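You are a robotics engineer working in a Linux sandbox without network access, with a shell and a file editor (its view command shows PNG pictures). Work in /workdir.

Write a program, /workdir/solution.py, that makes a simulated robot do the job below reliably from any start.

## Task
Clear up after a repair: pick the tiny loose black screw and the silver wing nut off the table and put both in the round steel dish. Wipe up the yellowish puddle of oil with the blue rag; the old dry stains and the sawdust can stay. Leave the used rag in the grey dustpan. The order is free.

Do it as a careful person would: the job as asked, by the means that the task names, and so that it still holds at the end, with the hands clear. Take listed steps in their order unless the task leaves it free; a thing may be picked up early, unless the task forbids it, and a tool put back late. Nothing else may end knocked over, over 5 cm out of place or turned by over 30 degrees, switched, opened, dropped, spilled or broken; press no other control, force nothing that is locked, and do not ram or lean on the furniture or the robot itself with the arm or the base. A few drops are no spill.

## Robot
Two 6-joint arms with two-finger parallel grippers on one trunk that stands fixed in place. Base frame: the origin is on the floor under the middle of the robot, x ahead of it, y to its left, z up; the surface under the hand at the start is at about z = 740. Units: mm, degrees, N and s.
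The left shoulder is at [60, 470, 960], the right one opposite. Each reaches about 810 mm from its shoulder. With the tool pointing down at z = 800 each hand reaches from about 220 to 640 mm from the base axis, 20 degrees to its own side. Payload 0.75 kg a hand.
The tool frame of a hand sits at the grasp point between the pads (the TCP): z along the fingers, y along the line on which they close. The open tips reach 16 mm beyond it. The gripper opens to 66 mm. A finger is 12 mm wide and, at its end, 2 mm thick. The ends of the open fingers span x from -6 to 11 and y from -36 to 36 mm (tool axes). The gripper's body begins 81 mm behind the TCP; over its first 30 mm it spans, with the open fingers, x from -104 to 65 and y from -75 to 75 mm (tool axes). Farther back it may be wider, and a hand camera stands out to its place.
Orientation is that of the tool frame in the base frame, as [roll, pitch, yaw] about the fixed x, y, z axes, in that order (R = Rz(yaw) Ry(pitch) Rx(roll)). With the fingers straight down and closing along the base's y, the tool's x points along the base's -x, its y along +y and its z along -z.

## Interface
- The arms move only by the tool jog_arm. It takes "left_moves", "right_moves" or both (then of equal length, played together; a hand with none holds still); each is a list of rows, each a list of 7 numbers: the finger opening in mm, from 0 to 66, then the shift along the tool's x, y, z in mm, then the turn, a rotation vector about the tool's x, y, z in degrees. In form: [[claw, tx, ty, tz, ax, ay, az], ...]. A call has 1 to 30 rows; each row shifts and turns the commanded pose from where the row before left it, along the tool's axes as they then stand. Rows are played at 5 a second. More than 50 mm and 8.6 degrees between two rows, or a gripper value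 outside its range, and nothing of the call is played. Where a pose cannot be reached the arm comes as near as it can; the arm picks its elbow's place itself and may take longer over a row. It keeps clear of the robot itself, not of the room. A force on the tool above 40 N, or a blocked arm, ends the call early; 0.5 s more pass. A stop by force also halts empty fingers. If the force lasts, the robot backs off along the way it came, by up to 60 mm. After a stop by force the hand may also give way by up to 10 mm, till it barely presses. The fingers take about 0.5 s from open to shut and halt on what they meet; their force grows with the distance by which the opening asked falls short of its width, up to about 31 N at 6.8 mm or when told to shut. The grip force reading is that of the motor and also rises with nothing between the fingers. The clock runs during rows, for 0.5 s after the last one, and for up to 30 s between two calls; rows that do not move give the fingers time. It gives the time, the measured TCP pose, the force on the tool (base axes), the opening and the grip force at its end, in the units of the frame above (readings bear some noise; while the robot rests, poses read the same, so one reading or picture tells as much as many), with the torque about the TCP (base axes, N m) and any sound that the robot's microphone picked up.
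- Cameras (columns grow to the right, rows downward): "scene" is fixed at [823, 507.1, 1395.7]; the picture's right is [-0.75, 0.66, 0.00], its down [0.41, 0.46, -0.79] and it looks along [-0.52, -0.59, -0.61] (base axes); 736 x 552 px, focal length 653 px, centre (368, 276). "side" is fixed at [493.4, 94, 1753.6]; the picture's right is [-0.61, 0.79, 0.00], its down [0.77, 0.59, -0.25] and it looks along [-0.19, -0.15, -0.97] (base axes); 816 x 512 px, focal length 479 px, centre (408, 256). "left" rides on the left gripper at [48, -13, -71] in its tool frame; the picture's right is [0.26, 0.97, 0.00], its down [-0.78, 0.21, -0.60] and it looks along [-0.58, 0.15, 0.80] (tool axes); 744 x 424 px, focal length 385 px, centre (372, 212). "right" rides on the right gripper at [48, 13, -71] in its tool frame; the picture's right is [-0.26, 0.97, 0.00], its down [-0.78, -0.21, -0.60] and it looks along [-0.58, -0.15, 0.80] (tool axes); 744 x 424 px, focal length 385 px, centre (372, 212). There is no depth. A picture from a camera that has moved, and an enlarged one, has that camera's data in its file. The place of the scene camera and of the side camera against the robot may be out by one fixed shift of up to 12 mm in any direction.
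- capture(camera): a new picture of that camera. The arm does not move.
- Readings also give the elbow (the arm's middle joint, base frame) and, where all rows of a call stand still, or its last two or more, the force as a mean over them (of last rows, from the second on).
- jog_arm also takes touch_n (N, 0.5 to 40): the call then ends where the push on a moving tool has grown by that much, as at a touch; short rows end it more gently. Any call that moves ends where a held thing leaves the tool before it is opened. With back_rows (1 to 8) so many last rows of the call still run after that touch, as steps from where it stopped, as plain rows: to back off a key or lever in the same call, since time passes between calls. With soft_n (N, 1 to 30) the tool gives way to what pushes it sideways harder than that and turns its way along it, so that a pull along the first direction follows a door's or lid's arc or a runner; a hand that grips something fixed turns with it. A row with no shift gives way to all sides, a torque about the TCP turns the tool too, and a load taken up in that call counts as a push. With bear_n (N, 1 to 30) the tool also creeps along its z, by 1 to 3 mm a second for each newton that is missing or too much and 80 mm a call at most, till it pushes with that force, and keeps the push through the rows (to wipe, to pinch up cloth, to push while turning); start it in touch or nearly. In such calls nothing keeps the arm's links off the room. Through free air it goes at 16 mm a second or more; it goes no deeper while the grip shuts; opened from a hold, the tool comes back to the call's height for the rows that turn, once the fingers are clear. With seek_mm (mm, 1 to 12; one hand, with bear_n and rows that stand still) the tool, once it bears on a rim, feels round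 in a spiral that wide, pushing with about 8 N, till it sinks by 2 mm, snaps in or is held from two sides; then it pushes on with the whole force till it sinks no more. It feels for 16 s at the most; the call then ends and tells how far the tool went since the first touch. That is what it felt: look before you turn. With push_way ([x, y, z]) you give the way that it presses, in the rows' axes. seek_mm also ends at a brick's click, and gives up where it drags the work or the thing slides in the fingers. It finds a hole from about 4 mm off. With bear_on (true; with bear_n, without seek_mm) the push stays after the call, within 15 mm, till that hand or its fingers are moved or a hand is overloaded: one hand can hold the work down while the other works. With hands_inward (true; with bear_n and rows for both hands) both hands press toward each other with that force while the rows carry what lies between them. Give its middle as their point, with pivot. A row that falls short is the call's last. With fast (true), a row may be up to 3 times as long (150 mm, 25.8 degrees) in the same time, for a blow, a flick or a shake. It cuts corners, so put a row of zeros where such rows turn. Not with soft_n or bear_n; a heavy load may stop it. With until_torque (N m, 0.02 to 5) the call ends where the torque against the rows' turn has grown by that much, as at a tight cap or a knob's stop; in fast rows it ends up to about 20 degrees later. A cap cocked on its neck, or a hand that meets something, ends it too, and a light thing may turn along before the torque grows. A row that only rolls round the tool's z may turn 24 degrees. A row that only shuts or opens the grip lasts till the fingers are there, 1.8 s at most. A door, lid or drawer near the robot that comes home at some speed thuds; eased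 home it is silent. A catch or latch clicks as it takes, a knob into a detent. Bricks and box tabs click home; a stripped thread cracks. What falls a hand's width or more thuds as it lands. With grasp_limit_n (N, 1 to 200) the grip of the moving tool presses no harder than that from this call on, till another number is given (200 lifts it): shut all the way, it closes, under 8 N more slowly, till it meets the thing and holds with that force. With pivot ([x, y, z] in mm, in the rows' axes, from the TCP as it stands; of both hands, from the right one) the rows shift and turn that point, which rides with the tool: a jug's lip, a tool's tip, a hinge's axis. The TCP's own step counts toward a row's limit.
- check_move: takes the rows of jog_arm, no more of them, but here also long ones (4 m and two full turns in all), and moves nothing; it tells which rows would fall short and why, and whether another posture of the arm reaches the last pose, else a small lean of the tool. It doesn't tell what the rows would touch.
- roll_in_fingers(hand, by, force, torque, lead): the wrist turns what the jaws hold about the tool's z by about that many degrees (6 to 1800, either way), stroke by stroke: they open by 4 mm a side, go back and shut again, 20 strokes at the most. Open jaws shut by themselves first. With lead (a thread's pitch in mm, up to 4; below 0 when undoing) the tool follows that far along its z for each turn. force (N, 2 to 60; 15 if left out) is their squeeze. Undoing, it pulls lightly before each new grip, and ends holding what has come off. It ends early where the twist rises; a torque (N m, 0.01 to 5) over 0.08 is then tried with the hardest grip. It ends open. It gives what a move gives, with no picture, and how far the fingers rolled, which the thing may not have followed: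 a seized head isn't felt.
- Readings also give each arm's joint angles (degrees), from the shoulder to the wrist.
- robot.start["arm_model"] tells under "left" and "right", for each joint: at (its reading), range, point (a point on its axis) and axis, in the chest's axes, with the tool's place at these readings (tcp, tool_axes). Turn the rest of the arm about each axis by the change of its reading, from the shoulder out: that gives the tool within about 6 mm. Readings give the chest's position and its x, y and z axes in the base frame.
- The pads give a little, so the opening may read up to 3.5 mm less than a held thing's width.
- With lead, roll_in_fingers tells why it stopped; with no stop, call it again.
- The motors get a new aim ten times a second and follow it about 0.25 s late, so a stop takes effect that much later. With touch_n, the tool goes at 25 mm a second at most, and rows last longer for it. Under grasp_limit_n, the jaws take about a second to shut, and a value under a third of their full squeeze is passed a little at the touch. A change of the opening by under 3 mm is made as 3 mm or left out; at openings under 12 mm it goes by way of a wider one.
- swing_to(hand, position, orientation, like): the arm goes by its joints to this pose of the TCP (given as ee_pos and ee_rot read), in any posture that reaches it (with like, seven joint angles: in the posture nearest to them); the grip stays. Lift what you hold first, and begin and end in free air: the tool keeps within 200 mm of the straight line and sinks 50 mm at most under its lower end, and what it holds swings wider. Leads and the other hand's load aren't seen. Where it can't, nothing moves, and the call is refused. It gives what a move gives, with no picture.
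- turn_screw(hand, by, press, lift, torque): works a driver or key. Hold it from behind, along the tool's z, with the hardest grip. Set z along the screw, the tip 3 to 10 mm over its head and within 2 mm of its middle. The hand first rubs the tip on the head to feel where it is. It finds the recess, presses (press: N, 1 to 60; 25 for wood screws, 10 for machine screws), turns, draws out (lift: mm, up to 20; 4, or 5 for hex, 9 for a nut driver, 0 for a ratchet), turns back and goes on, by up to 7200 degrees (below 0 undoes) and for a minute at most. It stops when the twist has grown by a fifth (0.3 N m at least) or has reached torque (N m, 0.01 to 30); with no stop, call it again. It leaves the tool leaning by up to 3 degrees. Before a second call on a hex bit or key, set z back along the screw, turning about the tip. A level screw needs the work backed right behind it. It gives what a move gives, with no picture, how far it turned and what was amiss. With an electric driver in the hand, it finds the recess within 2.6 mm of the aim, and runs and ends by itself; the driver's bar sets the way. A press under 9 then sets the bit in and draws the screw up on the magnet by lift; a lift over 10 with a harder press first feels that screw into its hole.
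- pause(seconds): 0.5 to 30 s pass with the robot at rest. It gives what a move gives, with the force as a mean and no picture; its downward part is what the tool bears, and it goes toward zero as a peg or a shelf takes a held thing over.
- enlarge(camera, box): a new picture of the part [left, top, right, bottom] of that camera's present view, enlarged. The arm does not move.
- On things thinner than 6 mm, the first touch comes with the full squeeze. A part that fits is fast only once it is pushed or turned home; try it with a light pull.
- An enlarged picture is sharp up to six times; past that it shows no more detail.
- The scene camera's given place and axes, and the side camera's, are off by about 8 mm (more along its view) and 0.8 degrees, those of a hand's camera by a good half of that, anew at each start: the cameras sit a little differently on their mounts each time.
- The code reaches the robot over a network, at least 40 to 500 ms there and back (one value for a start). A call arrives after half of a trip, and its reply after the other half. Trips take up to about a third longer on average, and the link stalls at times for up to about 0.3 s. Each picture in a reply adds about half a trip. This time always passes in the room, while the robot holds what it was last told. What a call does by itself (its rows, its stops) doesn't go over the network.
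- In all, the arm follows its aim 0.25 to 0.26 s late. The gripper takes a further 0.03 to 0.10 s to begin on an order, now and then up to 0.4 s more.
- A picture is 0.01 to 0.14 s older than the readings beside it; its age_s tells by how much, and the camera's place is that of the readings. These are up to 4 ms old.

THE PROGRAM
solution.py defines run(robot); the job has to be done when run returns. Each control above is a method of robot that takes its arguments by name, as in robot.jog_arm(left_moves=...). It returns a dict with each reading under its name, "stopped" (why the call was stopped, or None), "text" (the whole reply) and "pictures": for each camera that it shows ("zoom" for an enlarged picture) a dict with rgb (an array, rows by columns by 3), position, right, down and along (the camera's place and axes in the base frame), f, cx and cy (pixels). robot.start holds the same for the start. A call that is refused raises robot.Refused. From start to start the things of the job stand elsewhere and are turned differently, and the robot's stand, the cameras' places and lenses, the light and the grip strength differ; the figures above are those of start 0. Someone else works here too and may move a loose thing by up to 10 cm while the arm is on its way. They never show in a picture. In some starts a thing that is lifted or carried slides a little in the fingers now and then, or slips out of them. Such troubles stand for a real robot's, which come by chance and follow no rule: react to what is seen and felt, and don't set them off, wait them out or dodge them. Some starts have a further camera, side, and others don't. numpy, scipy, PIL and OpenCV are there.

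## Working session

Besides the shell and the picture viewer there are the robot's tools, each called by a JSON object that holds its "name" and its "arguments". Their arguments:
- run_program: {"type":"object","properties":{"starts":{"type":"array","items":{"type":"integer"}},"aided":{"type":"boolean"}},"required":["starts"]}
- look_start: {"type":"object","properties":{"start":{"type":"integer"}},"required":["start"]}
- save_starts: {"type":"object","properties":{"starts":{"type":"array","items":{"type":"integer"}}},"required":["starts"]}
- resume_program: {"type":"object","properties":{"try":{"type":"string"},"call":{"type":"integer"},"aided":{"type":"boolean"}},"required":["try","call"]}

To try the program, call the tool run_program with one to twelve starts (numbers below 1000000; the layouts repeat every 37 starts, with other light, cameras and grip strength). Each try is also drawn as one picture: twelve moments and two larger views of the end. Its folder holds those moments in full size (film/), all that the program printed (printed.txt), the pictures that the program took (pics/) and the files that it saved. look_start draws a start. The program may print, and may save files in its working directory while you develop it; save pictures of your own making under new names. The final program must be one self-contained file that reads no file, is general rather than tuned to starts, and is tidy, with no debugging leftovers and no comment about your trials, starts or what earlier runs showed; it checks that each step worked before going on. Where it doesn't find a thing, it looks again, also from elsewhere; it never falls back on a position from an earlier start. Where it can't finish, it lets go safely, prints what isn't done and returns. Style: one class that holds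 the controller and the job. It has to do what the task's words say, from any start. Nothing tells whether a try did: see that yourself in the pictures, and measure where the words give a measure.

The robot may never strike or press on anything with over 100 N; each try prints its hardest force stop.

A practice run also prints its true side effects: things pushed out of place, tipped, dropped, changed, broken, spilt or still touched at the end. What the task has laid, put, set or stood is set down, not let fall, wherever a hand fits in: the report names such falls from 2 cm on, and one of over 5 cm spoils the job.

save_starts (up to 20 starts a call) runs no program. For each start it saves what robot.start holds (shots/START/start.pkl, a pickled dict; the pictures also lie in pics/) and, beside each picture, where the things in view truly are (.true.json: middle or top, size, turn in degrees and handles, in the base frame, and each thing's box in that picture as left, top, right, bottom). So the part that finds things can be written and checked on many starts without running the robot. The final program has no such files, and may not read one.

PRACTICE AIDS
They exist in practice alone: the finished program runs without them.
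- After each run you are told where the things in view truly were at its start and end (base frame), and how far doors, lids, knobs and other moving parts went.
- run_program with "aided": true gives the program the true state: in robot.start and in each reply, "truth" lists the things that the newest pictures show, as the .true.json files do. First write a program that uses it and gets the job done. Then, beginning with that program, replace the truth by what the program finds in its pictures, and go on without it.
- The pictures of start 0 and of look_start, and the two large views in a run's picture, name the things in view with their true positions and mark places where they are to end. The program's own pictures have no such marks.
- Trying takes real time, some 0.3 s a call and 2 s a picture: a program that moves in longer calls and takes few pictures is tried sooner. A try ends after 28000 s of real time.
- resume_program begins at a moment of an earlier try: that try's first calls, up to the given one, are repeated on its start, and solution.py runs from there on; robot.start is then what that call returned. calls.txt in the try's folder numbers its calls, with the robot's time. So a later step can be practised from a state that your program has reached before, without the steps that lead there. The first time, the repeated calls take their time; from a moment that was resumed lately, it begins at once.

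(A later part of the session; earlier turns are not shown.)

```bash
cd /workdir; cut -c1-170 runs/012_start2/log.txt | head -120
```

```text
  7.8 > tour []
links 42 [774, 1157, 282, 552, 722, 216, 425, 837, 627, 326] res 0.20
left [-0.89 -0.28  0.    2.5   0.37 -1.66 -0.33  0.05 -1.92  0.15 -0.96  0.02] [-3.83 -5.75  2.  ] [141. 141. 139.]
right [-0.12 -0.2  -0.04 -0.18  0.22  0.6   0.35  0.37 -2.97  0.19 -0.52  0.  ] [-1.4   3.57 -0.35] [162. 162. 155.]
scene [ 1.21 -0.39 -0.44 12.75 -5.49  0.88] None [153. 149. 143.]
side [-0.68 -0.12 -0.11  0.04  4.83 -6.61] None [157. 160. 156.]
   fit dish v0.. n10 span104 -> [509.7  17.5 740. ] yaw 0 rest 0 score 0.63 [ 0.41  0.65 -0.01  0.59  0.42  0.59  0.04  0.57  0.6   0.51] next [0.31, 0.2, 0.17] | err [ 2
   fit dustpan v0.. n10 span104 -> [332. 340. 740.] yaw 90 rest 0 score 0.52 [ 0.35  0.6   0.34  0.43  0.08  0.    0.    0.01  0.07 -0.01] next [0.33, 0.21] | err [2. 0.]
   fit wing nut v0.. n10 span12 -> [372.5 -87.  740. ] yaw 90 rest 0 score 0.48 [ 0.43  0.37 -0.    0.3   0.48  0.4   0.01  0.33  0.48  0.  ] next [0.29, 0.33, 0.29] | er
   fit wing nut v10.. n4 span7 -> [372.5 -87.  740. ] yaw 87 rest 0 score 0.36 [0.31 0.4  0.04 0.02] next [] | err [ 1.5 -1. ]  0.1s
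   fit screw v0.. n10 span12 -> [ 283.4 -156.3  740. ] yaw -10 rest 0 score 0.66 [ 0.31  0.64  0.    0.01 -0.1   0.    0.66  0.61  0.66  0.  ] next [0.31, 0.3, 0.3] | err
   fit screw v14.. n4 span7 -> [ 283.4 -156.9  740. ] yaw -15 rest 0 score 0.51 [ 0.36  0.66  0.01 -0.01] next [] | err [ 1.4 -0.9]  0.0s
   rag v0.. (array([585., 231., 750.]), 24579, 0.0) [597. 237. 751.]
   oil v0.. (971, array([322.,  -3., 740.]))
 65.5 > pick_part ['right', 'wing nut']
 72.0 right -> [373. -87. 836.] err [0.7 2.2 3.1] lean 0 F [2.5, 2.4, 5.3] gap 30.0 
 73.8 right -> [373. -87. 788.] err [-1.1 -0.3 -1.6] lean 0 F [2.2, 3.2, 4.5] gap 30.0 
   fit wing nut v18.. n1 span14 -> [372.  -87.6 740. ] yaw 90 rest 0 score 0.38 [0.38] next [] | err [ 1.  -1.6]  0.1s
 75.5 right -> [372. -88. 784.] err [-0.9 -2.7 -4.3] lean 1 F [-7.6, -7.6, 3.2] gap 30.0 
 77.1 right -> [372. -88. 758.] err [1.1 1.2 2.3] lean 0 F [-9.8, -12.3, 4.6] gap 30.0 
   fit wing nut v19.. n1 span8 -> [372. -87. 740.] yaw 87 rest 0 score 0.37 [0.37] next [] | err [ 1. -1.]  0.0s
 78.7 right -> [372. -87. 756.] err [1.8 0.9 1.2] lean 1 F [3.9, 2.2, 5.0] gap 30.0 
 80.1 right grip 0 -> 11.6/22.1 [372.9 -87.2 755.5]
 81.6 right -> [372. -87. 781.] err [-1.8 -2.2 -4.5] lean 1 F [5.3, 5.0, -8.1] gap 11.6 
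 81.6 > put_in_dish ['right', 'wing nut']
 84.6 right -> [485.  -9. 810.] err [-1.1 -2.2  0.2] lean 12 F [-21.2, -23.0, 1.7] gap 11.6 
 84.6 > has_moved ['dish']
   fit dish v20.. n3 span4 -> [508.   17.5 740. ] yaw 0 rest 0 score 0.49 [0.44 0.54 0.26] next [] | err [ 1.  -0.5]  0.0s
   fit dish v20.. n3 span110 -> [506.2  17.5 740. ] yaw -180 rest 0 score 0.49 [0.47 0.51 0.24] next [] | err [-0.8 -0.5]  0.0s
 89.4 right -> [485.  -9. 772.] err [ 0.9 -0.2 -0.5] lean 12 F [-2.5, -2.8, 3.7] gap 11.9 
 89.4 > has_moved ['dish']
   fit dish v23.. n3 span4 -> [506.2  17.5 740. ] yaw -270 rest 0 score 0.47 [0.49 0.45 0.28] next [] | err [-0.8 -0.5]  0.0s
   fit dish v23.. n3 span110 -> [506.2  17.5 740. ] yaw -270 rest 0 score 0.47 [0.49 0.45 0.28] next [] | err [-0.8 -0.5]  0.0s
 91.7 right -> [485.  -9. 766.] err [2.7 1.3 4.9] lean 13 F [-3.5, -4.6, 8.5] gap 11.9 
 93.9 right grip 26 -> 25.7/0.1 [488.1  -8.  770.7]
 93.9 > let_go ['right', 'wing nut']
 95.8 right -> [488.  -8. 816.] err [-0.7  0.5  0.9] lean 12 F [-0.5, -1.5, -7.5] gap 25.7 
100.5 > has_moved ['dish']
   fit dish v26.. n4 span4 -> [506.2  17.5 740. ] yaw -270 rest 0 score 0.54 [0.45 0.63 0.22 0.35] next [] | err [-0.8 -0.5]  0.0s
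   fit dish v26.. n4 span110 -> [506.1  17.4 740. ] yaw -90 rest 0 score 0.56 [0.48 0.63 0.22 0.3 ] next [] | err [-0.9 -0.6]  0.1s
103.7 > find ['wing nut']
   fit wing nut v30.. n4 span12 -> [489.4 -30.5 747. ] yaw 39 rest 0 score 0.28 [ 0.01 -0.04  0.52  0.03] next [0.21] | err [  2.4 -27.5]  1.8s
   fit wing nut v34.. n4 span7 -> [489.4 -31.7 747. ] yaw 39 rest 0 score 0.23 [-0.01 -0.03  0.47 -0.01] next [] | err [  2.4 -28.7]  0.2s
   fit wing nut v38.. n4 span7 -> [489.7 -31.4 747. ] yaw 39 rest 0 score 0.23 [-0.01 -0.03  0.47 -0.03] next [] | err [  2.7 -28.4]  0.2s
   fit wing nut v42.. n4 span7 -> [488.5 -31.1 747. ] yaw 45 rest 0 score 0.24 [-0.   -0.04  0.48 -0.  ] next [] | err [  1.5 -28.1]  0.1s
109.9 > tour []
   fit wing nut v46.. n10 span12 -> [494.9  -9.6 747. ] yaw 54 rest 0 score 0.47 [ 0.03 -0.01  0.    0.38  0.55  0.14  0.03  0.09  0.07  0.11] next [0.34, 0.31, 0.23] | e
   fit wing nut v56.. n4 span7 -> [486.7 -14.8 747. ] yaw 126 rest 1 score 0.22 [ 0.06 -0.02  0.37 -0.06] next [] | err [ -0.3 -11.8]  0.1s
   fit wing nut v60.. n3 span7 -> [ 668.1 -104.2  740. ] yaw 78 rest 1 score 0.21 [0.01 0.17 0.25] next [] | err [ 181.1 -101.2]  0.1s
   fit wing nut v63.. n3 span7 -> [ 639.3 -170.   740. ] yaw 123 rest 1 score 0.22 [ 0.03  0.41 -0.05] next [] | err [ 152.3 -167. ]  0.1s
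161.5 > tour []
   fit wing nut v66.. n10 span12 -> [491.  -12.3 747. ] yaw 39 rest 0 score 0.32 [ 0.03 -0.02  0.    0.   -0.1   0.48  0.   -0.02  0.16  0.1 ] next [0.21, 0.23, 0.22] | e
   fit wing nut v76.. n4 span7 -> [486.9 -15.8 747. ] yaw 126 rest 1 score 0.22 [ 0.07 -0.05  0.36 -0.03] next [] | err [ -0.1 -12.8]  0.1s
   fit wing nut v80.. n4 span7 -> [588.7 194.8 740. ] yaw 51 rest 1 score 0.27 [ 0.14  0.12 -0.02  0.4 ] next [] | err [101.7 197.8]  0.1s
   fit wing nut v84.. n4 span7 -> [502.2   1.  747. ] yaw 126 rest 1 score 0.23 [-0.01 -0.09  0.35  0.1 ] next [] | err [15.2  4. ]  0.1s
212.6 > pick_part ['right', 'screw']
218.6 right -> [ 283. -157.  836.] err [-1.1  1.5 -0.7] lean 0 F [2.4, 2.1, 5.7] gap 29.7 
220.2 right -> [ 283. -157.  788.] err [1.5 1.9 2.3] lean 0 F [1.6, 3.6, 5.2] gap 29.7 
   fit screw v88.. n1 span14 -> [ 282.8 -156.3  740. ] yaw -5 rest 0 score 0.68 [0.68] next [] | err [ 0.8 -0.3]  0.0s
221.7 right -> [ 283. -156.  784.] err [-0.8  0.5  0.6] lean 0 F [2.3, 3.3, 5.0] gap 29.7 
223.5 right -> [ 283. -156.  758.] err [-1.2 -2.  -0.8] lean 0 F [-1.4, -0.4, 4.7] gap 29.7 
   fit screw v89.. n1 span8 -> [ 282.8 -156.3  740. ] yaw -10 rest 0 score 0.65 [0.65] next [] | err [ 0.8 -0.3]  0.0s
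224.8 right -> [ 283. -156.  758.] err [-1.4 -1.6 -1. ] lean 1 F [-8.2, -10.1, 4.1] gap 29.7 
   fit screw v90.. n1 span8 -> [ 282.8 -156.3  740. ] yaw -10 rest 0 score 0.65 [0.65] next [] | err [ 0.8 -0.3]  0.0s
226.3 right -> [ 283. -156.  758.] err [0.8 2.3 0.8] lean 0 F [-5.2, -9.0, 2.2] gap 29.7 
   fit screw v91.. n1 span8 -> [ 282.8 -156.3  740. ] yaw -15 rest 0 score 0.62 [0.62] next [] | err [ 0.8 -0.3]  0.0s
227.9 right -> [ 283. -156.  756.] err [-0.3  0.7 -0.2] lean 0 F [2.1, 3.5, 5.7] gap 29.7 
229.3 right grip 0 -> 7.3/22.0 [ 282.3 -156.   754.3]
231.0 right -> [ 283. -156.  781.] err [-1.  -1.2 -2.8] lean 0 F [7.5, 10.4, -8.3] gap 7.3 
231.0 > put_in_dish ['right', 'screw']
234.7 right -> [485.  -9. 810.] err [-2.9 -3.6 -1. ] lean 11 F [-22.3, -22.0, 1.4] gap 7.6 
234.7 > has_moved ['dish']
   fit dish v92.. n3 span4 -> [508.   17.5 740. ] yaw 90 rest 0 score 0.46 [0.43 0.49 0.28] next [] | err [ 1.  -0.5]  0.0s
   fit dish v92.. n3 span110 -> [507.9  15.7 740. ] yaw 270 rest 0 score 0.47 [0.43 0.51 0.26] next [] | err [ 0.9 -2.3]  0.0s
237.8 right -> [485.  -9. 772.] err [1.7 0.6 5.6] lean 12 F [-15.9, -18.0, 8.8] gap 7.6 
237.8 > has_moved ['dish']
   fit dish v95.. n3 span4 -> [506.2  17.5 740. ] yaw 90 rest 0 score 0.47 [0.47 0.46 0.25] next [] | err [-0.8 -0.5]  0.0s
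   fit dish v95.. n3 span110 -> [506.2  17.5 740. ] yaw -270 rest 0 score 0.47 [0.47 0.46 0.25] next [] | err [-0.8 -0.5]  0.0s
240.1 right -> [485.  -9. 766.] err [ 2.5  1.9 11. ] lean 13 F [13.7, 13.4, 18.1] gap 7.6 
242.0 right grip 26 -> 26.4/0.2 [488.1  -7.3 777.3]
242.0 > let_go ['right', 'screw']
243.8 right -> [488.  -7. 822.] err [-5.5 -3.   2.1] lean 17 F [16.8, 17.8, -5.8] gap 26.4 
249.6 right -> [ 310. -470. 1080.] err [-19.  -15.1 -30.2] lean 3 F [-5.1, 1.1, -1.8] gap 66.0 FAILED
251.2 > has_moved ['dish']
   fit dish v98.. n4 span4 -> [509.7  17.5 740. ] yaw -90 rest 0 score 0.56 [0.47 0.66 0.2  0.3 ] next [] | err [ 2.7 -0.5]  0.0s
   fit dish v98.. n4 span110 -> [506.1  17.5 740. ] yaw -90 rest 0 score 0.56 [0.48 0.64 0.19 0.29] next [] | err [-0.9 -0.5]  0.1s
254.4 > find ['screw']
   fit screw v102.. n4 span12 -> [496.4 -41.3 747. ] yaw 110 rest 2 score 0.31 [ 0.   -0.02  0.59  0.03] next [0.29, 0.29, 0.27] | err [  6.4 -40.3]  0.5s
   fit screw v106.. n4 span7 -> [495.8 -39.6 747. ] yaw 115 rest 2 score 0.34 [0.03 0.   0.62 0.06] next [] | err [  5.8 -38.6]  0.0s
   fit screw v110.. n4 span7 -> [490.4  -2.6 747. ] yaw -15 rest 0 score 0.30 [ 0.    0.59 -0.05  0.02] next [] | err [ 0.4 -1.6]  0.0s
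   fit screw v114.. n4 span7 -> [498.5  23.6 747. ] yaw 245 rest 2 score 0.27 [-0.03 -0.02  0.02  0.53] next [] | err [ 8.5 24.6]  0.0s
254.4 > tour []
   fit screw v118.. n10 span12 -> [659.  -92.7 740. ] yaw 60 rest 2 score 0.31 [ 0.   -0.15 -0.02  0.    0.29  0.31  0.29  0.3  -0.01  0.25] next [0.37, 0.37, 0.28] | err
   fit screw v128.. n3 span7 -> [661.3 -95.  740. ] yaw -15 rest 0 score 0.24 [ 0.37 -0.01  0.11] next [] | err [171.3 -94. ]  0.0s
   fit screw v131.. n4 span7 -> [489.6  -3.2 747. ] yaw -15 rest 1 score 0.32 [ 0.02  0.58  0.05 -0.03] next [] | err [-0.4 -2.2]  0.0s
   fit screw v135.. n4 span7 -> [489.6  -2.9 747. ] yaw -10 rest 1 score 0.33 [ 0.01  0.61  0.06 -0.02] next [] | err [-0.4 -1.9]  0.0s
301.8 > tour []
   fit screw v139.. n10 span12 -> [489.8  -3.6 747. ] yaw -15 rest 1 score 0.40 [-0.02  0.61  0.    0.    0.08  0.19  0.    0.    0.17  0.15] next [0.38, 0.3, 0.34] | err
   fit screw v149.. n4 span7 -> [489.8  -3.  747. ] yaw -15 rest 1 score 0.32 [ 0.01  0.59  0.06 -0.01] next [] | err [-0.2 -2. ]  0.0s
   fit screw v153.. n3 span7 -> [ 587.  -301.5  740. ] yaw -10 rest 1 score 0.31 [ 0.62 -0.    0.  ] next [] | err [  97.  -300.5]  0.0s
   fit screw v156.. n4 span7 -> [554.4 143.4 740. ] yaw 330 rest 2 score 0.28 [ 0.29  0.27 -0.    0.01] next [] | err [ 64.4 144.4]  0.0s
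353.2 > pick_rag []
359.2 left -> [584. 231. 818.] err [ 0.  -2.7 -1.7] lean 0 F [5.9, -3.3, 4.7] gap 50.2 
360.6 left -> [584. 231. 783.] err [-0.5  1.3 -3.8] lean 0 F [7.3, -3.9, 3.6] gap 50.2 
   rag v160.. (array([587., 232., 750.]), 22770, 0.0) [596. 237. 751.]
363.5 left -> [584. 231. 758.] err [-2.3  1.3  0.2] lean 0 F [-9.0, 5.1, 6.2] gap 50.2 
365.9 left grip 0 -> 2.0/22.1 [582.8 230.7 757.8]
368.1 left -> [584. 231. 858.] err [ 2.7 -2.7 -0.4] lean 1 F [-3.0, 1.8, -8.2] gap 2.0 
368.1 > wipe ['left']
376.7 left -> [322.  -3. 771.] err [-0.3 -0.7  4.9] lean 0 F [2.0, -4.9, 4.6] gap 2.0 
398.2 left -> [355. -36. 753.] err [ 1.1 -2.3  4.2] lean 1 F [-14.0, 25.9, 4.1] gap 2.0 
   oil v164.. (0, '')
404.8 > put_in_dustpan ['left']
409.5 > has_moved ['dustpan']
   fit dustpan v167.. n3 span8 -> [332. 340. 740.] yaw 90 rest 0 score 0.37 [0.33 0.4  0.2 ] next [] | err [2. 0.]  0.1s
   fit dustpan v167.. n3 span110 -> [332.  339.9 740. ] yaw 90 rest 0 score 0.37 [0.33 0.4  0.19] next [] | err [ 2.  -0.1]  0.2s
416.9 left -> [332. 340. 774.] err [ 1.  -3.9  1.8] lean 1 F [1.6, -2.5, 6.3] gap 2.0 
419.4 left grip 50 -> 50.2/0.1 [333.  337.1 775. ]
419.4 > let_go ['left', 'rag']
421.0 left -> [333. 337. 820.] err [-2.3 -2.1 -4.4] lean 1 F [-2.3, 1.7, -10.0] gap 50.2 
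```

View /workdir/runs/012_start0/film.png

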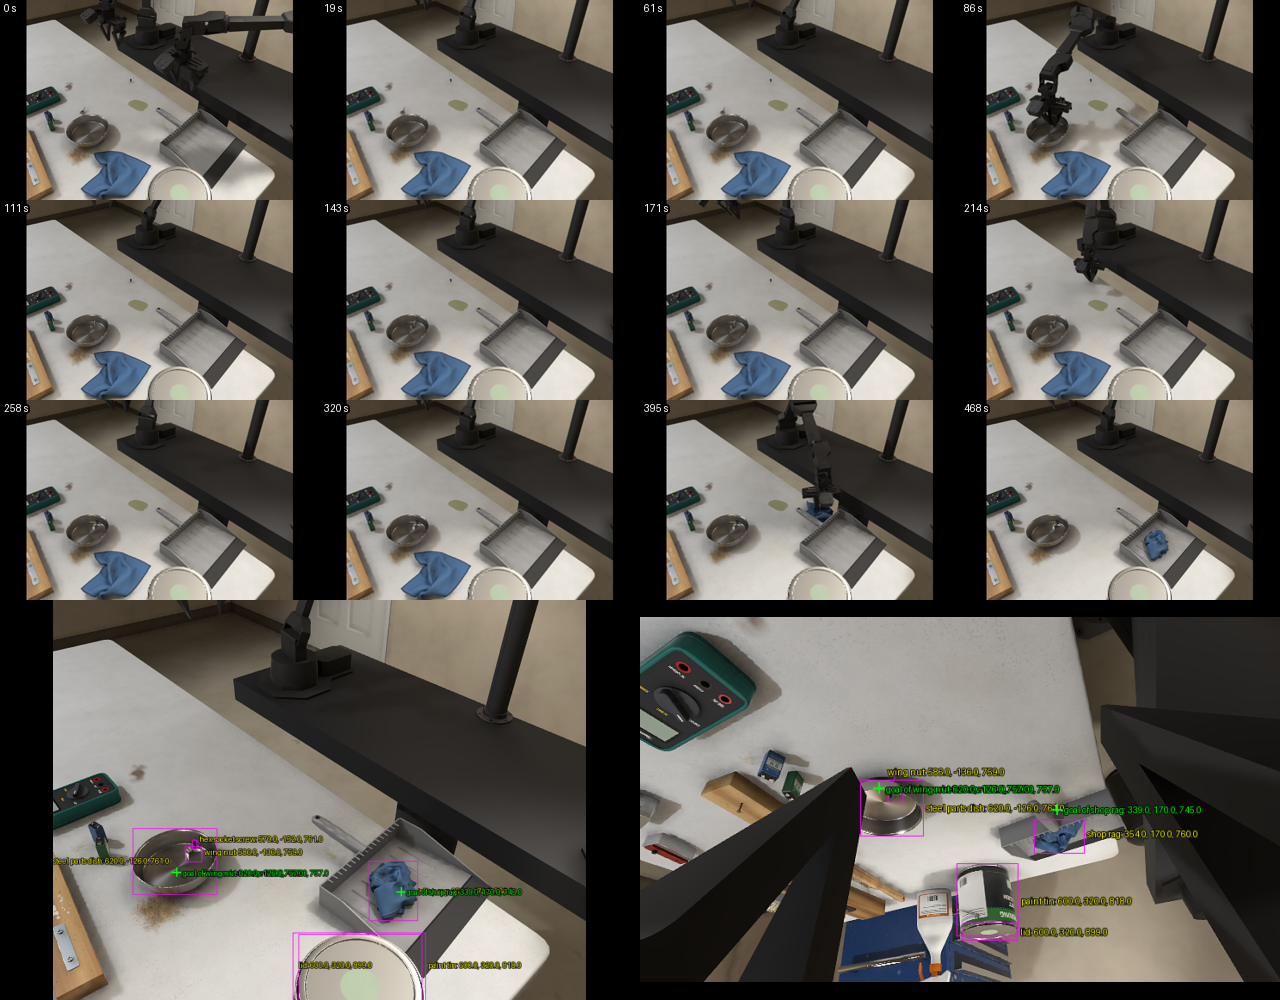

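```bash
cd /workdir; ls; ls dev runs; wc -l dev/*.py; sed -n 1,420p dev/core.py
```

```text
dev
pics
runs
shots
solution.py
start0
view
dev:
__pycache__
an1.py
an2.py
an3.py
an4.py
an5.py
an6.py
build.sh
core.py
cov.py
ctl.py
devcls.py
ev1.py
kin.py
m1.py
m2.py
mont.py
sh.py
show.py
t_plank.py
t_survey.py
tail_collect.py
truth.py

runs:
003_start0
004_start0
005_start10
005_start2
005_start3
006_start10
006_start12
006_start2
007_start2
009_start0
009_start29
010_start2
011_start1
011_start11
011_start14
011_start17
011_start20
011_start22
011_start4
011_start9
012_start0
012_start2
   16 dev/an1.py
   22 dev/an2.py
   20 dev/an3.py
   59 dev/an4.py
   43 dev/an5.py
   34 dev/an6.py
 1004 dev/core.py
   17 dev/cov.py
   49 dev/ctl.py
   66 dev/devcls.py
   23 dev/ev1.py
   37 dev/kin.py
   17 dev/m1.py
   26 dev/m2.py
   18 dev/mont.py
   22 dev/sh.py
   10 dev/show.py
   24 dev/t_plank.py
    4 dev/t_survey.py
   49 dev/tail_collect.py
    8 dev/truth.py
 1568 total
"""Clear up after a repair: screw and wing nut into the dish, oil wiped up, rag into the dustpan."""
from types import SimpleNamespace

import cv2
import numpy as np
from scipy import ndimage
from scipy.optimize import least_squares
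from scipy.spatial.transform import Rotation

HANDS = ('left', 'right')
PARTS = ('wing nut', 'screw')
JOINTS = [0, 1, 3, 4, 5, 6]
UP = np.array([0.0, 0.0, 1.0])

# Robot, in mm and degrees.
TIP = 16.0
WRIST = 200.0
REACH = 594.0
OPEN = 66.0
PLANK_FRONT, PLANK_TOP = 176.0, 838.0
# Hand stations: distance from the shoulder, bearing toward the middle, height, outward lean.
PARK = (250, 0, 1080, 0)
SURVEY = ((230, 20, 1080, -8), (250, 45, 1100, -15), (400, 58, 970, -5), (500, 42, 960, 8))
SEARCH = ((300, 0, 1050, -20), (300, 60, 1000, -20), (490, 62, 960, -15), (430, 25, 1000, 10))

# Bench, in mm.
TABLE = 740.0
BENCH = (170.0, -480.0, 790.0, 560.0)
DISH_FLOOR, DISH_RIM = TABLE + 7, TABLE + 42
CRUISE = TABLE + 215
RAG_CRUISE = TABLE + 260


# Geometry

def turn(vector):
    return cv2.Rodrigues(np.radians(np.asarray(vector, float)))[0]


def turn_between(a, b):
    return Rotation.from_matrix(a.T @ b).as_rotvec(degrees=True)


def apart(a, b):
    return np.linalg.norm((a - b)[..., :2], axis=-1)


def at_height(point, z):
    return np.array([point[0], point[1], z], float)


def square(centre, half):
    return centre[0] - half, centre[1] - half, centre[0] + half, centre[1] + half


def lattice(centre, span, count):
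    axes = [c + np.linspace(-span, span, count) for c in centre]
    return np.stack(np.meshgrid(*axes, indexing='ij'), -1).reshape(-1, len(axes))


def plane_grid(box, step, z):
    x, y = np.meshgrid(np.arange(box[0], box[2], step), np.arange(box[1], box[3], step), indexing='ij')
    return np.dstack([x, y, np.full(x.shape, float(z))])


def ring(radius, z):
    angles = np.radians(np.arange(0, 360, 15))
    return np.c_[radius * np.cos(angles), radius * np.sin(angles), np.full(len(angles), z)]


def finger_points(gap, lengths):
    """Corners of both fingers at these distances behind their tips (tool frame)."""
    return np.array([[x * (5 + 0.21 * back), side * (gap / 2 + thick * (1.5 + 0.41 * back)), TIP - back]
                     for back in lengths for side in (-1, 1) for x in (-1, 1) for thick in (0, 1)])


def hand_points(hand, gap):
    """Points on the fingers, their rail, the camera and the housing (tool frame)."""
    side = 1 if hand == 'right' else -1
    return np.vstack([finger_points(gap, range(0, 80, 11)),
                      [[x, y, -81] for x in (-25, 0, 25) for y in np.linspace(-75, 75, 11)],
                      [[x, side * y, z] for x, z in ((40, -76), (57, -64), (66, -82)) for y in (1, 14, 27)],
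                      [[x, y, -81] for x in (-45, -65, -85, -104) for y in (-24, 0, 24)]])


def finger_edges(gap):
    """Points on the outline of the fingers as a hand camera sees it, each with a step to the outside."""
    inner = gap / 2 + 0.3
    edges = (([5.05, inner + 1.46, TIP], [9.7, inner + 10.5, -6], [0.7, 0.7, 0]),
             ([5.05, inner, TIP], [-5.05, inner, TIP], [0, -1, 0]),
             ([-5.05, inner, TIP], [-7.5, inner, -6], [-0.7, -0.7, 0]))
    points = np.vstack([np.linspace(a, b, 10)[1:-1] for a, b, _ in edges])
    outward = np.repeat([out for _, _, out in edges], 8, axis=0)
    return np.vstack([points, points * [1, -1, 1]]), np.vstack([outward, outward * [1, -1, 1]])


# Shapes of the rigid things: convex pieces for each way of lying. Fingers close along a part's y.

def lying(pieces, tip_over, middle):
    rotation = turn(tip_over)
    pieces = [(piece - middle * UP) @ rotation.T for piece in pieces]
    return [piece - min(p[:, 2].min() for p in pieces) * UP for piece in pieces]


def make_shapes():
    screw = [np.r_[ring(4.25, 10), ring(4.25, 15)], np.r_[ring(2.5, 0), ring(2.5, 10)]]
    blade = (ring(1, 0)[:, [0, 2, 1]] * [10, 0, 3.4]) @ turn([0, -45, 0]).T + [11.3, 0, 11]
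    wing = np.r_[blade + [0, 1.1, 0], blade - [0, 1.1, 0]]
    nut = [np.r_[ring(7.8, 0), ring(6, 7.5)], ring(6, 7.5), ring(3.7, 7.5), wing, wing * [-1, 1, 1]]
    dish = [ring(74, 41), np.r_[ring(74, 41), ring(62, 7)]]
    dustpan = [np.array(piece, float) for piece in (
        [(88, -120, 2), (133, -121, 0), (133, 121, 0), (88, 120, 2)],
        [(-85, -122, 51), (-85, 122, 51), (-85, 122, 0), (-85, -122, 0)],
        [(-85, -122, 51), (-10, -122, 42), (133, -122, 3), (-85, -122, 0)],
        [(-85, 122, 51), (-10, 122, 42), (133, 122, 3), (-85, 122, 0)],
        [(-85, -12, 38), (-206, -12, 52), (-206, 12, 52), (-85, 12, 38)])]
    return {
        'screw': SimpleNamespace(size=16, step=1.2, dark=2, yaw_step=20, refinements=1, sure=0.45, rests=[
            (screw, 0), (lying(screw, [180, 0, 0], 11), 0), (lying(screw, [0, 80, 0], 11), 360)]),
        'wing nut': SimpleNamespace(size=28, step=1.2, dark=0, yaw_step=12, refinements=1, sure=0.35, rests=[
            (nut, 180), (lying(nut, [108, 0, 0], 4), 360)]),
        'dish': SimpleNamespace(size=110, step=3.5, dark=0, yaw_step=360, refinements=1, sure=0.33, rests=[(dish, 0)]),
        'dustpan': SimpleNamespace(size=240, step=8.0, dark=1, yaw_step=6, refinements=2, sure=0.3, rests=[(dustpan, 360)]),
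    }


SHAPES = make_shapes()


# Pictures

def project(view, points):
    d = (points - view.position) @ view.axes.T
    return np.where(d[..., 2:] > 10, view.f * d[..., :2] / np.maximum(d[..., 2:], 10) + view.centre, -1e4)


def on_plane(view, pixels, z):
    d = view.axes[2] + (pixels - view.centre) / view.f @ view.axes[:2]
    return view.position + d * (z - view.position[2]) / d[..., 2:]


def sample(image, pixels, outside=0.0):
    return cv2.remap(image, (pixels - 0.5).astype(np.float32), None, cv2.INTER_LINEAR, borderValue=(outside,) * 4)


def blur(image, sigma):
    return cv2.GaussianBlur(image, (0, 0), sigma)


def grain(view, grid):
    """The fine speckle of the bare table seen from above, and where it is bare."""
    shade = sample(view.shade, project(view, grid))
    smooth = blur(shade, 1.0)
    fine = smooth - blur(shade, 3.5)
    busy = (blur(np.abs(fine), 2) > 0.022) | (smooth < np.log(60))
    bare = cv2.dilate(busy.astype(np.uint8), np.ones((5, 5))) == 0
    return np.clip(fine, -0.03, 0.03) * bare, bare


def match_grain(first, second, reach, half=20):
    """Pairs of grid cells that show the same patch of table, or None."""
    (a, bare_a), (b, bare_b) = first, second
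    b = cv2.copyMakeBorder(b, reach, reach, reach, reach, cv2.BORDER_CONSTANT)
    pairs = []
    for i in range(half, a.shape[0] - half, half):
        for j in range(half, a.shape[1] - half, half):
            patch = np.s_[i - half:i + half, j - half:j + half]
            if bare_a[patch].mean() < 0.6 or bare_b[patch].mean() < 0.3:
                continue
            window = b[i - half:i + half + 2 * reach, j - half:j + half + 2 * reach]
            fit = cv2.matchTemplate(window, a[patch], cv2.TM_CCORR)
            u, v = np.unravel_index(fit.argmax(), fit.shape)
            if 0 < min(u, v) and max(u, v) < 2 * reach:
                du, dv = (0.5 * (low - high) / (low - 2 * top + high - 1e-12)
                          for low, top, high in (fit[u - 1:u + 2, v], fit[u, v - 1:v + 2]))
                pairs.append([i, j, i + u + du - reach, j + v + dv - reach])
    if len(pairs) < 8:
        return None
    pairs = np.array(pairs, float) - 0.5
    warp, good = cv2.estimateAffine2D(pairs[:, :2].copy(), pairs[:, 2:].copy(), ransacReprojThreshold=2.0)
    if warp is None or good.sum() < 8 or np.abs(warp[:, :2] - np.eye(2)).max() > 0.2:
        return None
    return pairs[good.ravel() > 0].reshape(-1, 2, 2)


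def edge_field(view, grid):
    """Edges seen from above as vectors no longer than 1: strong ones with their sense, all with doubled angle."""
    dx, dy = np.gradient(blur(sample(view.shade, project(view, grid), np.nan), 1.2))
    slope = np.nan_to_num(dx + 1j * dy)
    strength = np.abs(slope) + 1e-9
    sensed, doubled = slope / (strength + 0.12), slope ** 2 / strength / (strength + 0.025)
    return np.dstack([sensed.real, sensed.imag, doubled.real, doubled.imag]).astype(np.float32)


def outline(pieces, dark, eye, count=72):
    """Points on the pieces' outlines as cast from the eye on z = 0, their magnification, and the edges due there.

    The first dark pieces are black, so their edges have a sense and do not show where they overlap.
    """
    starts, ends = [], []
    for piece in pieces:
        scale = eye[2] / (eye[2] - piece[:, 2:])
        cast = np.c_[eye[:2] + (piece[:, :2] - eye[:2]) * scale, scale]
        hull = cv2.convexHull(cast[:, :2].astype(np.float32), returnPoints=False).ravel()
        starts.append(cast[hull])
        ends.append(cast[np.append(hull[1:], hull[0])])
    firsts = np.cumsum([0] + [len(corners) for corners in starts])
    starts = np.vstack(starts)
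    sides = np.vstack(ends) - starts
    lengths = np.hypot(sides[:, 0], sides[:, 1]) + 1e-9
    normals = np.c_[sides[:, 1], -sides[:, 0]] / lengths[:, None]
    black = np.arange(len(sides)) < firsts[dark]
    shares = lengths * np.where(black, 2.5, 1)
    run = np.cumsum(shares)
    along = (np.arange(count) + 0.5) * run[-1] / count
    i = np.searchsorted(run, along)
    points = starts[i] + sides[i] * (1 - (run[i] - along) / shares[i])[:, None]
    outside = np.maximum.reduceat(points[:, :2] @ normals.T - (starts[:, :2] * normals).sum(1), firsts[:-1], axis=1)
    shown = ~(black[i] & (outside[:, :dark] < -0.2).any(1))
    x, y = normals[i].T
    edges = np.c_[x, y, x * x - y * y, 2 * x * y] * np.where(black[i, None], [1, 1, 0, 0], [0, 0, 1, 1])
    return points[shown, :2], points[shown, 2:], edges[shown]


def best_fit(shape, views, centre, span, step, lies):
    """The place around centre, and the lie (pieces, yaw), at which the shape's outline meets most edges."""
    cell = step * 0.75
    grid = plane_grid(square(centre, span * 1.2 + shape.size), cell, centre[2])
    shifts = lattice((0, 0), span, 2 * int(round(span / step)) + 1).astype(np.float32)
    scores = np.zeros((len(views), len(lies), len(shifts)), np.float32)
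    for view, table in zip(views, scores):
        field = edge_field(view, grid)
        for row, (pieces, yaw) in zip(table, lies if field.any() else ()):
            spin = turn([0, 0, yaw])
            points, scale, edges = outline([piece @ spin.T for piece in pieces], shape.dark, view.position - centre)
            cells = (((points + centre[:2] - grid[0, 0, :2]) / cell + 0.5).astype(np.float32)[:, ::-1]
                     + shifts[:, None, ::-1] * (scale / cell).astype(np.float32))
            row[:] = sample(field, cells).reshape(len(shifts), -1) @ edges.ravel().astype(np.float32) / len(points)
    total = (np.maximum(scores, 0) ** 2).sum(0)
    i, j = np.unravel_index(total.argmax(), total.shape)
    return SimpleNamespace(position=centre + np.append(shifts[j], 0), pieces=lies[i][0], yaw=lies[i][1],
                           merit=total[i, j], each=scores[:, i, j], score=np.sort(scores[:, i, j])[-2:].mean())


def fit_shape(name, views, seeds, span):
    """The best few matches of a rigid thing within span of the seeds, each with its long axis if it has one."""
    shape = SHAPES[name]
    lies = [(pieces, yaw) for pieces, turns in shape.rests for yaw in range(0, max(turns, 1), shape.yaw_step)]
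    fits = [best_fit(shape, views, seed, span, shape.step, lies) for seed in seeds]
    for fineness, keep in ((2, 4), (4, 3))[:shape.refinements]:
        fits = [best_fit(shape, views, fit.position, 3 * shape.step / fineness, shape.step / fineness,
                         [(fit.pieces, fit.yaw + shape.yaw_step * k / (2 * fineness)) for k in range(-3, 4)])
                for fit in sorted(fits, key=lambda fit: -fit.merit)[:keep]]
    for fit in fits:
        elongated = next(turns for pieces, turns in shape.rests if pieces is fit.pieces)
        fit.axis = turn([0, 0, fit.yaw])[:, 0] if elongated else None
    return sorted(fits, key=lambda fit: -fit.merit)


def specks(views, grid, black):
    """How much each grid cell looks like a small thing: a dark spot, or a knot of edges running in all directions."""
    total = np.zeros(grid.shape[:2])
    for view in views:
        field = edge_field(view, grid)
        if black:
            smooth = blur(field, 2)
            total += np.clip(np.gradient(smooth[..., 0], axis=0) + np.gradient(smooth[..., 1], axis=1), 0, 1) ** 2
        else:
            field = field[..., 2:]
            total += (blur(np.linalg.norm(field, axis=2), 4) - np.linalg.norm(blur(field, 4), axis=2)) ** 2
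    return total * (total == ndimage.maximum_filter(total, 13))


def colour_maps(views, grid):
    """How blue and how oil-yellow each grid cell is, averaged over the views that show it, and whether any does."""
    blue, oil, lit, clear = np.zeros((4, *grid.shape[:2]))
    for view in views:
        rgb = sample(blur(view.rgb, 1.0), project(view, grid))
        red, green, cold = np.moveaxis(np.log(rgb + 3) - view.white, 2, 0)
        bluish = cold - red > 0.35
        shown = (green > -1.1) | (bluish & (green > -2.2))
        table = cv2.erode((shown & ~bluish).astype(np.uint8), np.ones((3, 3))) > 0
        lit += shown
        clear += table
        blue += shown & bluish & (cold > green + 0.15)
        oil += table * (red - green > -0.15) * np.clip(green - cold - 1.5 * np.maximum(red - green, 0), 0, 0.4)
    return blue / np.maximum(lit, 1), oil / np.maximum(clear, 1), clear > 0


def largest(mask):
    labels, count = ndimage.label(ndimage.binary_opening(mask))
    return labels == 1 + np.bincount(labels.ravel())[1:].argmax() if count else labels > 0


def strokes(points, spacing=13.0):
    """A zigzag that sweeps the patch covered by these points."""
    middle = points.mean(0)
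    axes = np.linalg.svd((points - middle)[:, :2], full_matrices=False)[2]
    along, across = ((points - middle)[:, :2] @ axes.T).T
    lanes = int(np.ptp(across) / spacing) + 1
    path = []
    for lane, offset in enumerate(across.min() + (np.arange(lanes) + 0.5) * np.ptp(across) / lanes):
        near = along[np.abs(across - offset) <= np.abs(across - offset).min() + spacing / 2]
        ends = [near.min() - 4, near.max() + 4][::1 if lane % 2 else -1]
        path += [middle + np.append(axes.T @ [end, offset], 0) for end in ends]


class Cleanup:
    """Drives both arms and all cameras, and does the job with them."""

    def __init__(self, robot):
        self.robot = robot
        self.state = robot.start
        self.fixed = [name for name in robot.start['pictures'] if name not in HANDS]
        self.chain = {}
        for hand in HANDS:
            model, chest = robot.start['arm_model'][hand], np.array(robot.start['chest position'], float)
            axes, points = np.array(model['axis'])[JOINTS], np.array(model['point'])[JOINTS] + chest
            self.chain[hand] = SimpleNamespace(
                zero=np.array(model['at'])[JOINTS], limits=np.array(model['range'])[JOINTS],
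                axes=axes / np.linalg.norm(axes, axis=1, keepdims=True), points=points, shoulder=points[1],
                tcp=np.array(model['tcp']) + chest,
                tool=Rotation.from_matrix(np.array(model['tool_axes']).T).as_matrix())
        # A hand's errors: joint offsets, shift of the arm, turn of its camera. A fixed camera's: turn, shift.
        self.error = {name: np.zeros(12 if name in HANDS else 6) for name in (*HANDS, *self.fixed)}
        self.mount = {hand: np.zeros(3) for hand in HANDS}
        self.white = {name: np.full(3, np.log(170)) for name in self.error}
        self.gap = {hand: OPEN for hand in HANDS}
        self.way = {hand: np.zeros(6) for hand in HANDS}
        self.trim = {hand: np.zeros((2, 6)) for hand in HANDS}
        self.command = {}
        self.busy = None
        self.things = {}
        self.misses = dict.fromkeys((*PARTS, 'rag'), 0)
        self.puddle = None
        self.oil = None

    # Kinematics

    def forward(self, hand, joints):
        chain = self.chain[hand]
        rotation, shift, axes, points = np.eye(3), np.zeros(3), [], []
        for axis, point, angle in zip(chain.axes, chain.points, joints - chain.zero):
            axes.append(rotation @ axis)
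            points.append(rotation @ point + shift)
            step = turn(axis * angle)
            shift = shift + rotation @ (point - step @ point)
            rotation = rotation @ step
        position = rotation @ chain.tcp + shift
        jacobian = np.hstack([np.radians(np.cross(axes, position - np.array(points))), axes]).T
        return position, rotation @ chain.tool, jacobian

    def inverse(self, hand, position, rotation, joints):
        for _ in range(40):
            p, r, jacobian = self.forward(hand, joints)
            miss = np.r_[position - p, r @ turn_between(r, rotation)]
            if np.abs(miss).max() < 0.002:
                break
            step = np.linalg.solve(jacobian.T @ jacobian + 1e-4 * np.eye(6), jacobian.T @ miss)
            joints = joints + step / max(1, np.abs(step).max() / 15)
        return joints

    def joints(self, hand):
        rotation = Rotation.from_euler('xyz', self.state[hand + '_ee_rot'], degrees=True).as_matrix()
        return self.inverse(hand, np.array(self.state[hand + '_ee_pos'], float), rotation,
                            np.array(self.state[hand + '_joint angles'], float)[JOINTS])

    def pose(self, hand, joints=None):
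        """Where the tool really is at these joint readings."""
        error = self.error[hand]
        position, rotation, _ = self.forward(hand, (self.joints(hand) if joints is None else joints) + error[:6])
        return position + error[6:9], rotation

    def joints_for(self, hand, position, rotation, joints):
        """The joint readings that put the tool there, or as far out toward there as the arm reaches."""
        error = self.error[hand]
        position = position - error[6:9]
        wrist = position - WRIST * rotation[:, 2] - self.chain[hand].shoulder
        excess = 1 - np.sqrt(REACH ** 2 - wrist[2] ** 2) / np.linalg.norm(wrist[:2])
        position = position - max(excess, 0) * at_height(wrist, 0)
        return self.inverse(hand, position, rotation, joints + error[:6]) - error[:6]

    @staticmethod
    def facing(direction, lean):
        """Fingers down and leaning toward a direction, with the camera looking that way too."""
        bearing = np.degrees(np.arctan2(direction[1], direction[0]))
        return turn([0, 0, bearing]) @ turn([0, -lean, 0]) @ np.diag([-1.0, 1.0, -1.0])

    def station(self, hand, radius, bearing, height, lean):
        direction = turn([0, 0, bearing if hand == 'right' else -bearing])[:, 0]
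        return at_height(self.chain[hand].shoulder + radius * direction, height), self.facing(direction, lean)

    # Planning

    def clearance(self, points, besides=None):
        """Distance of points from the robot's plank and from the rigid things on the table."""
        z = points[..., 2]
        gaps = [np.maximum(points[..., 0] - PLANK_FRONT, np.maximum(z - PLANK_TOP, TABLE + 22 - z))]
        for name, thing in self.things.items():
            if name == 'dish':
                wall = np.interp(z, [DISH_FLOOR, DISH_RIM], [60, 72])
                gaps.append(np.maximum(np.abs(apart(points, thing.position) - wall) - 4, z - DISH_RIM))
            elif name == 'dustpan':
                x, y, h = np.moveaxis((points - thing.position) @ turn([0, 0, thing.yaw]), -1, 0)
                gaps += [np.max([np.abs(x + 82) - 9, np.abs(y) - 125, h - 53], 0),
                         np.max([np.abs(x - 24) - 110, np.abs(np.abs(y) - 122) - 5, h - np.minimum(53, 45 - 0.3 * x)], 0),
                         np.max([np.abs(x + 147) - 63, np.abs(y) - 14, h - 64], 0)]
            elif name in PARTS and name != besides:
                gaps.append(np.maximum(apart(points, thing.position) - SHAPES[name].size / 2, z - thing.position[2] - 20))
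        return np.min(gaps, 0)

    def plan(self, hand, spots, gap, name=None, axis=None):
        """The easiest clear attitude that puts the fingertips on all these spots, closing across axis, or None."""
        spots, chain = np.atleast_2d(spots), self.chain[hand]
        outward = at_height(spots.mean(0) - chain.shoulder, 0)
        outward /= np.linalg.norm(outward)
        leans = [(0, 0)] + [(lean, side) for lean in range(3, 40, 3) for side in range(0, 360, 30)]
        lean, side, roll = np.array([(*leaning, roll) for leaning in leans for roll in range(-100, 101, 10)], float).T
        hinges = np.c_[np.sin(np.radians(side)), np.cos(np.radians(side)), 0 * side] * lean[:, None]
```

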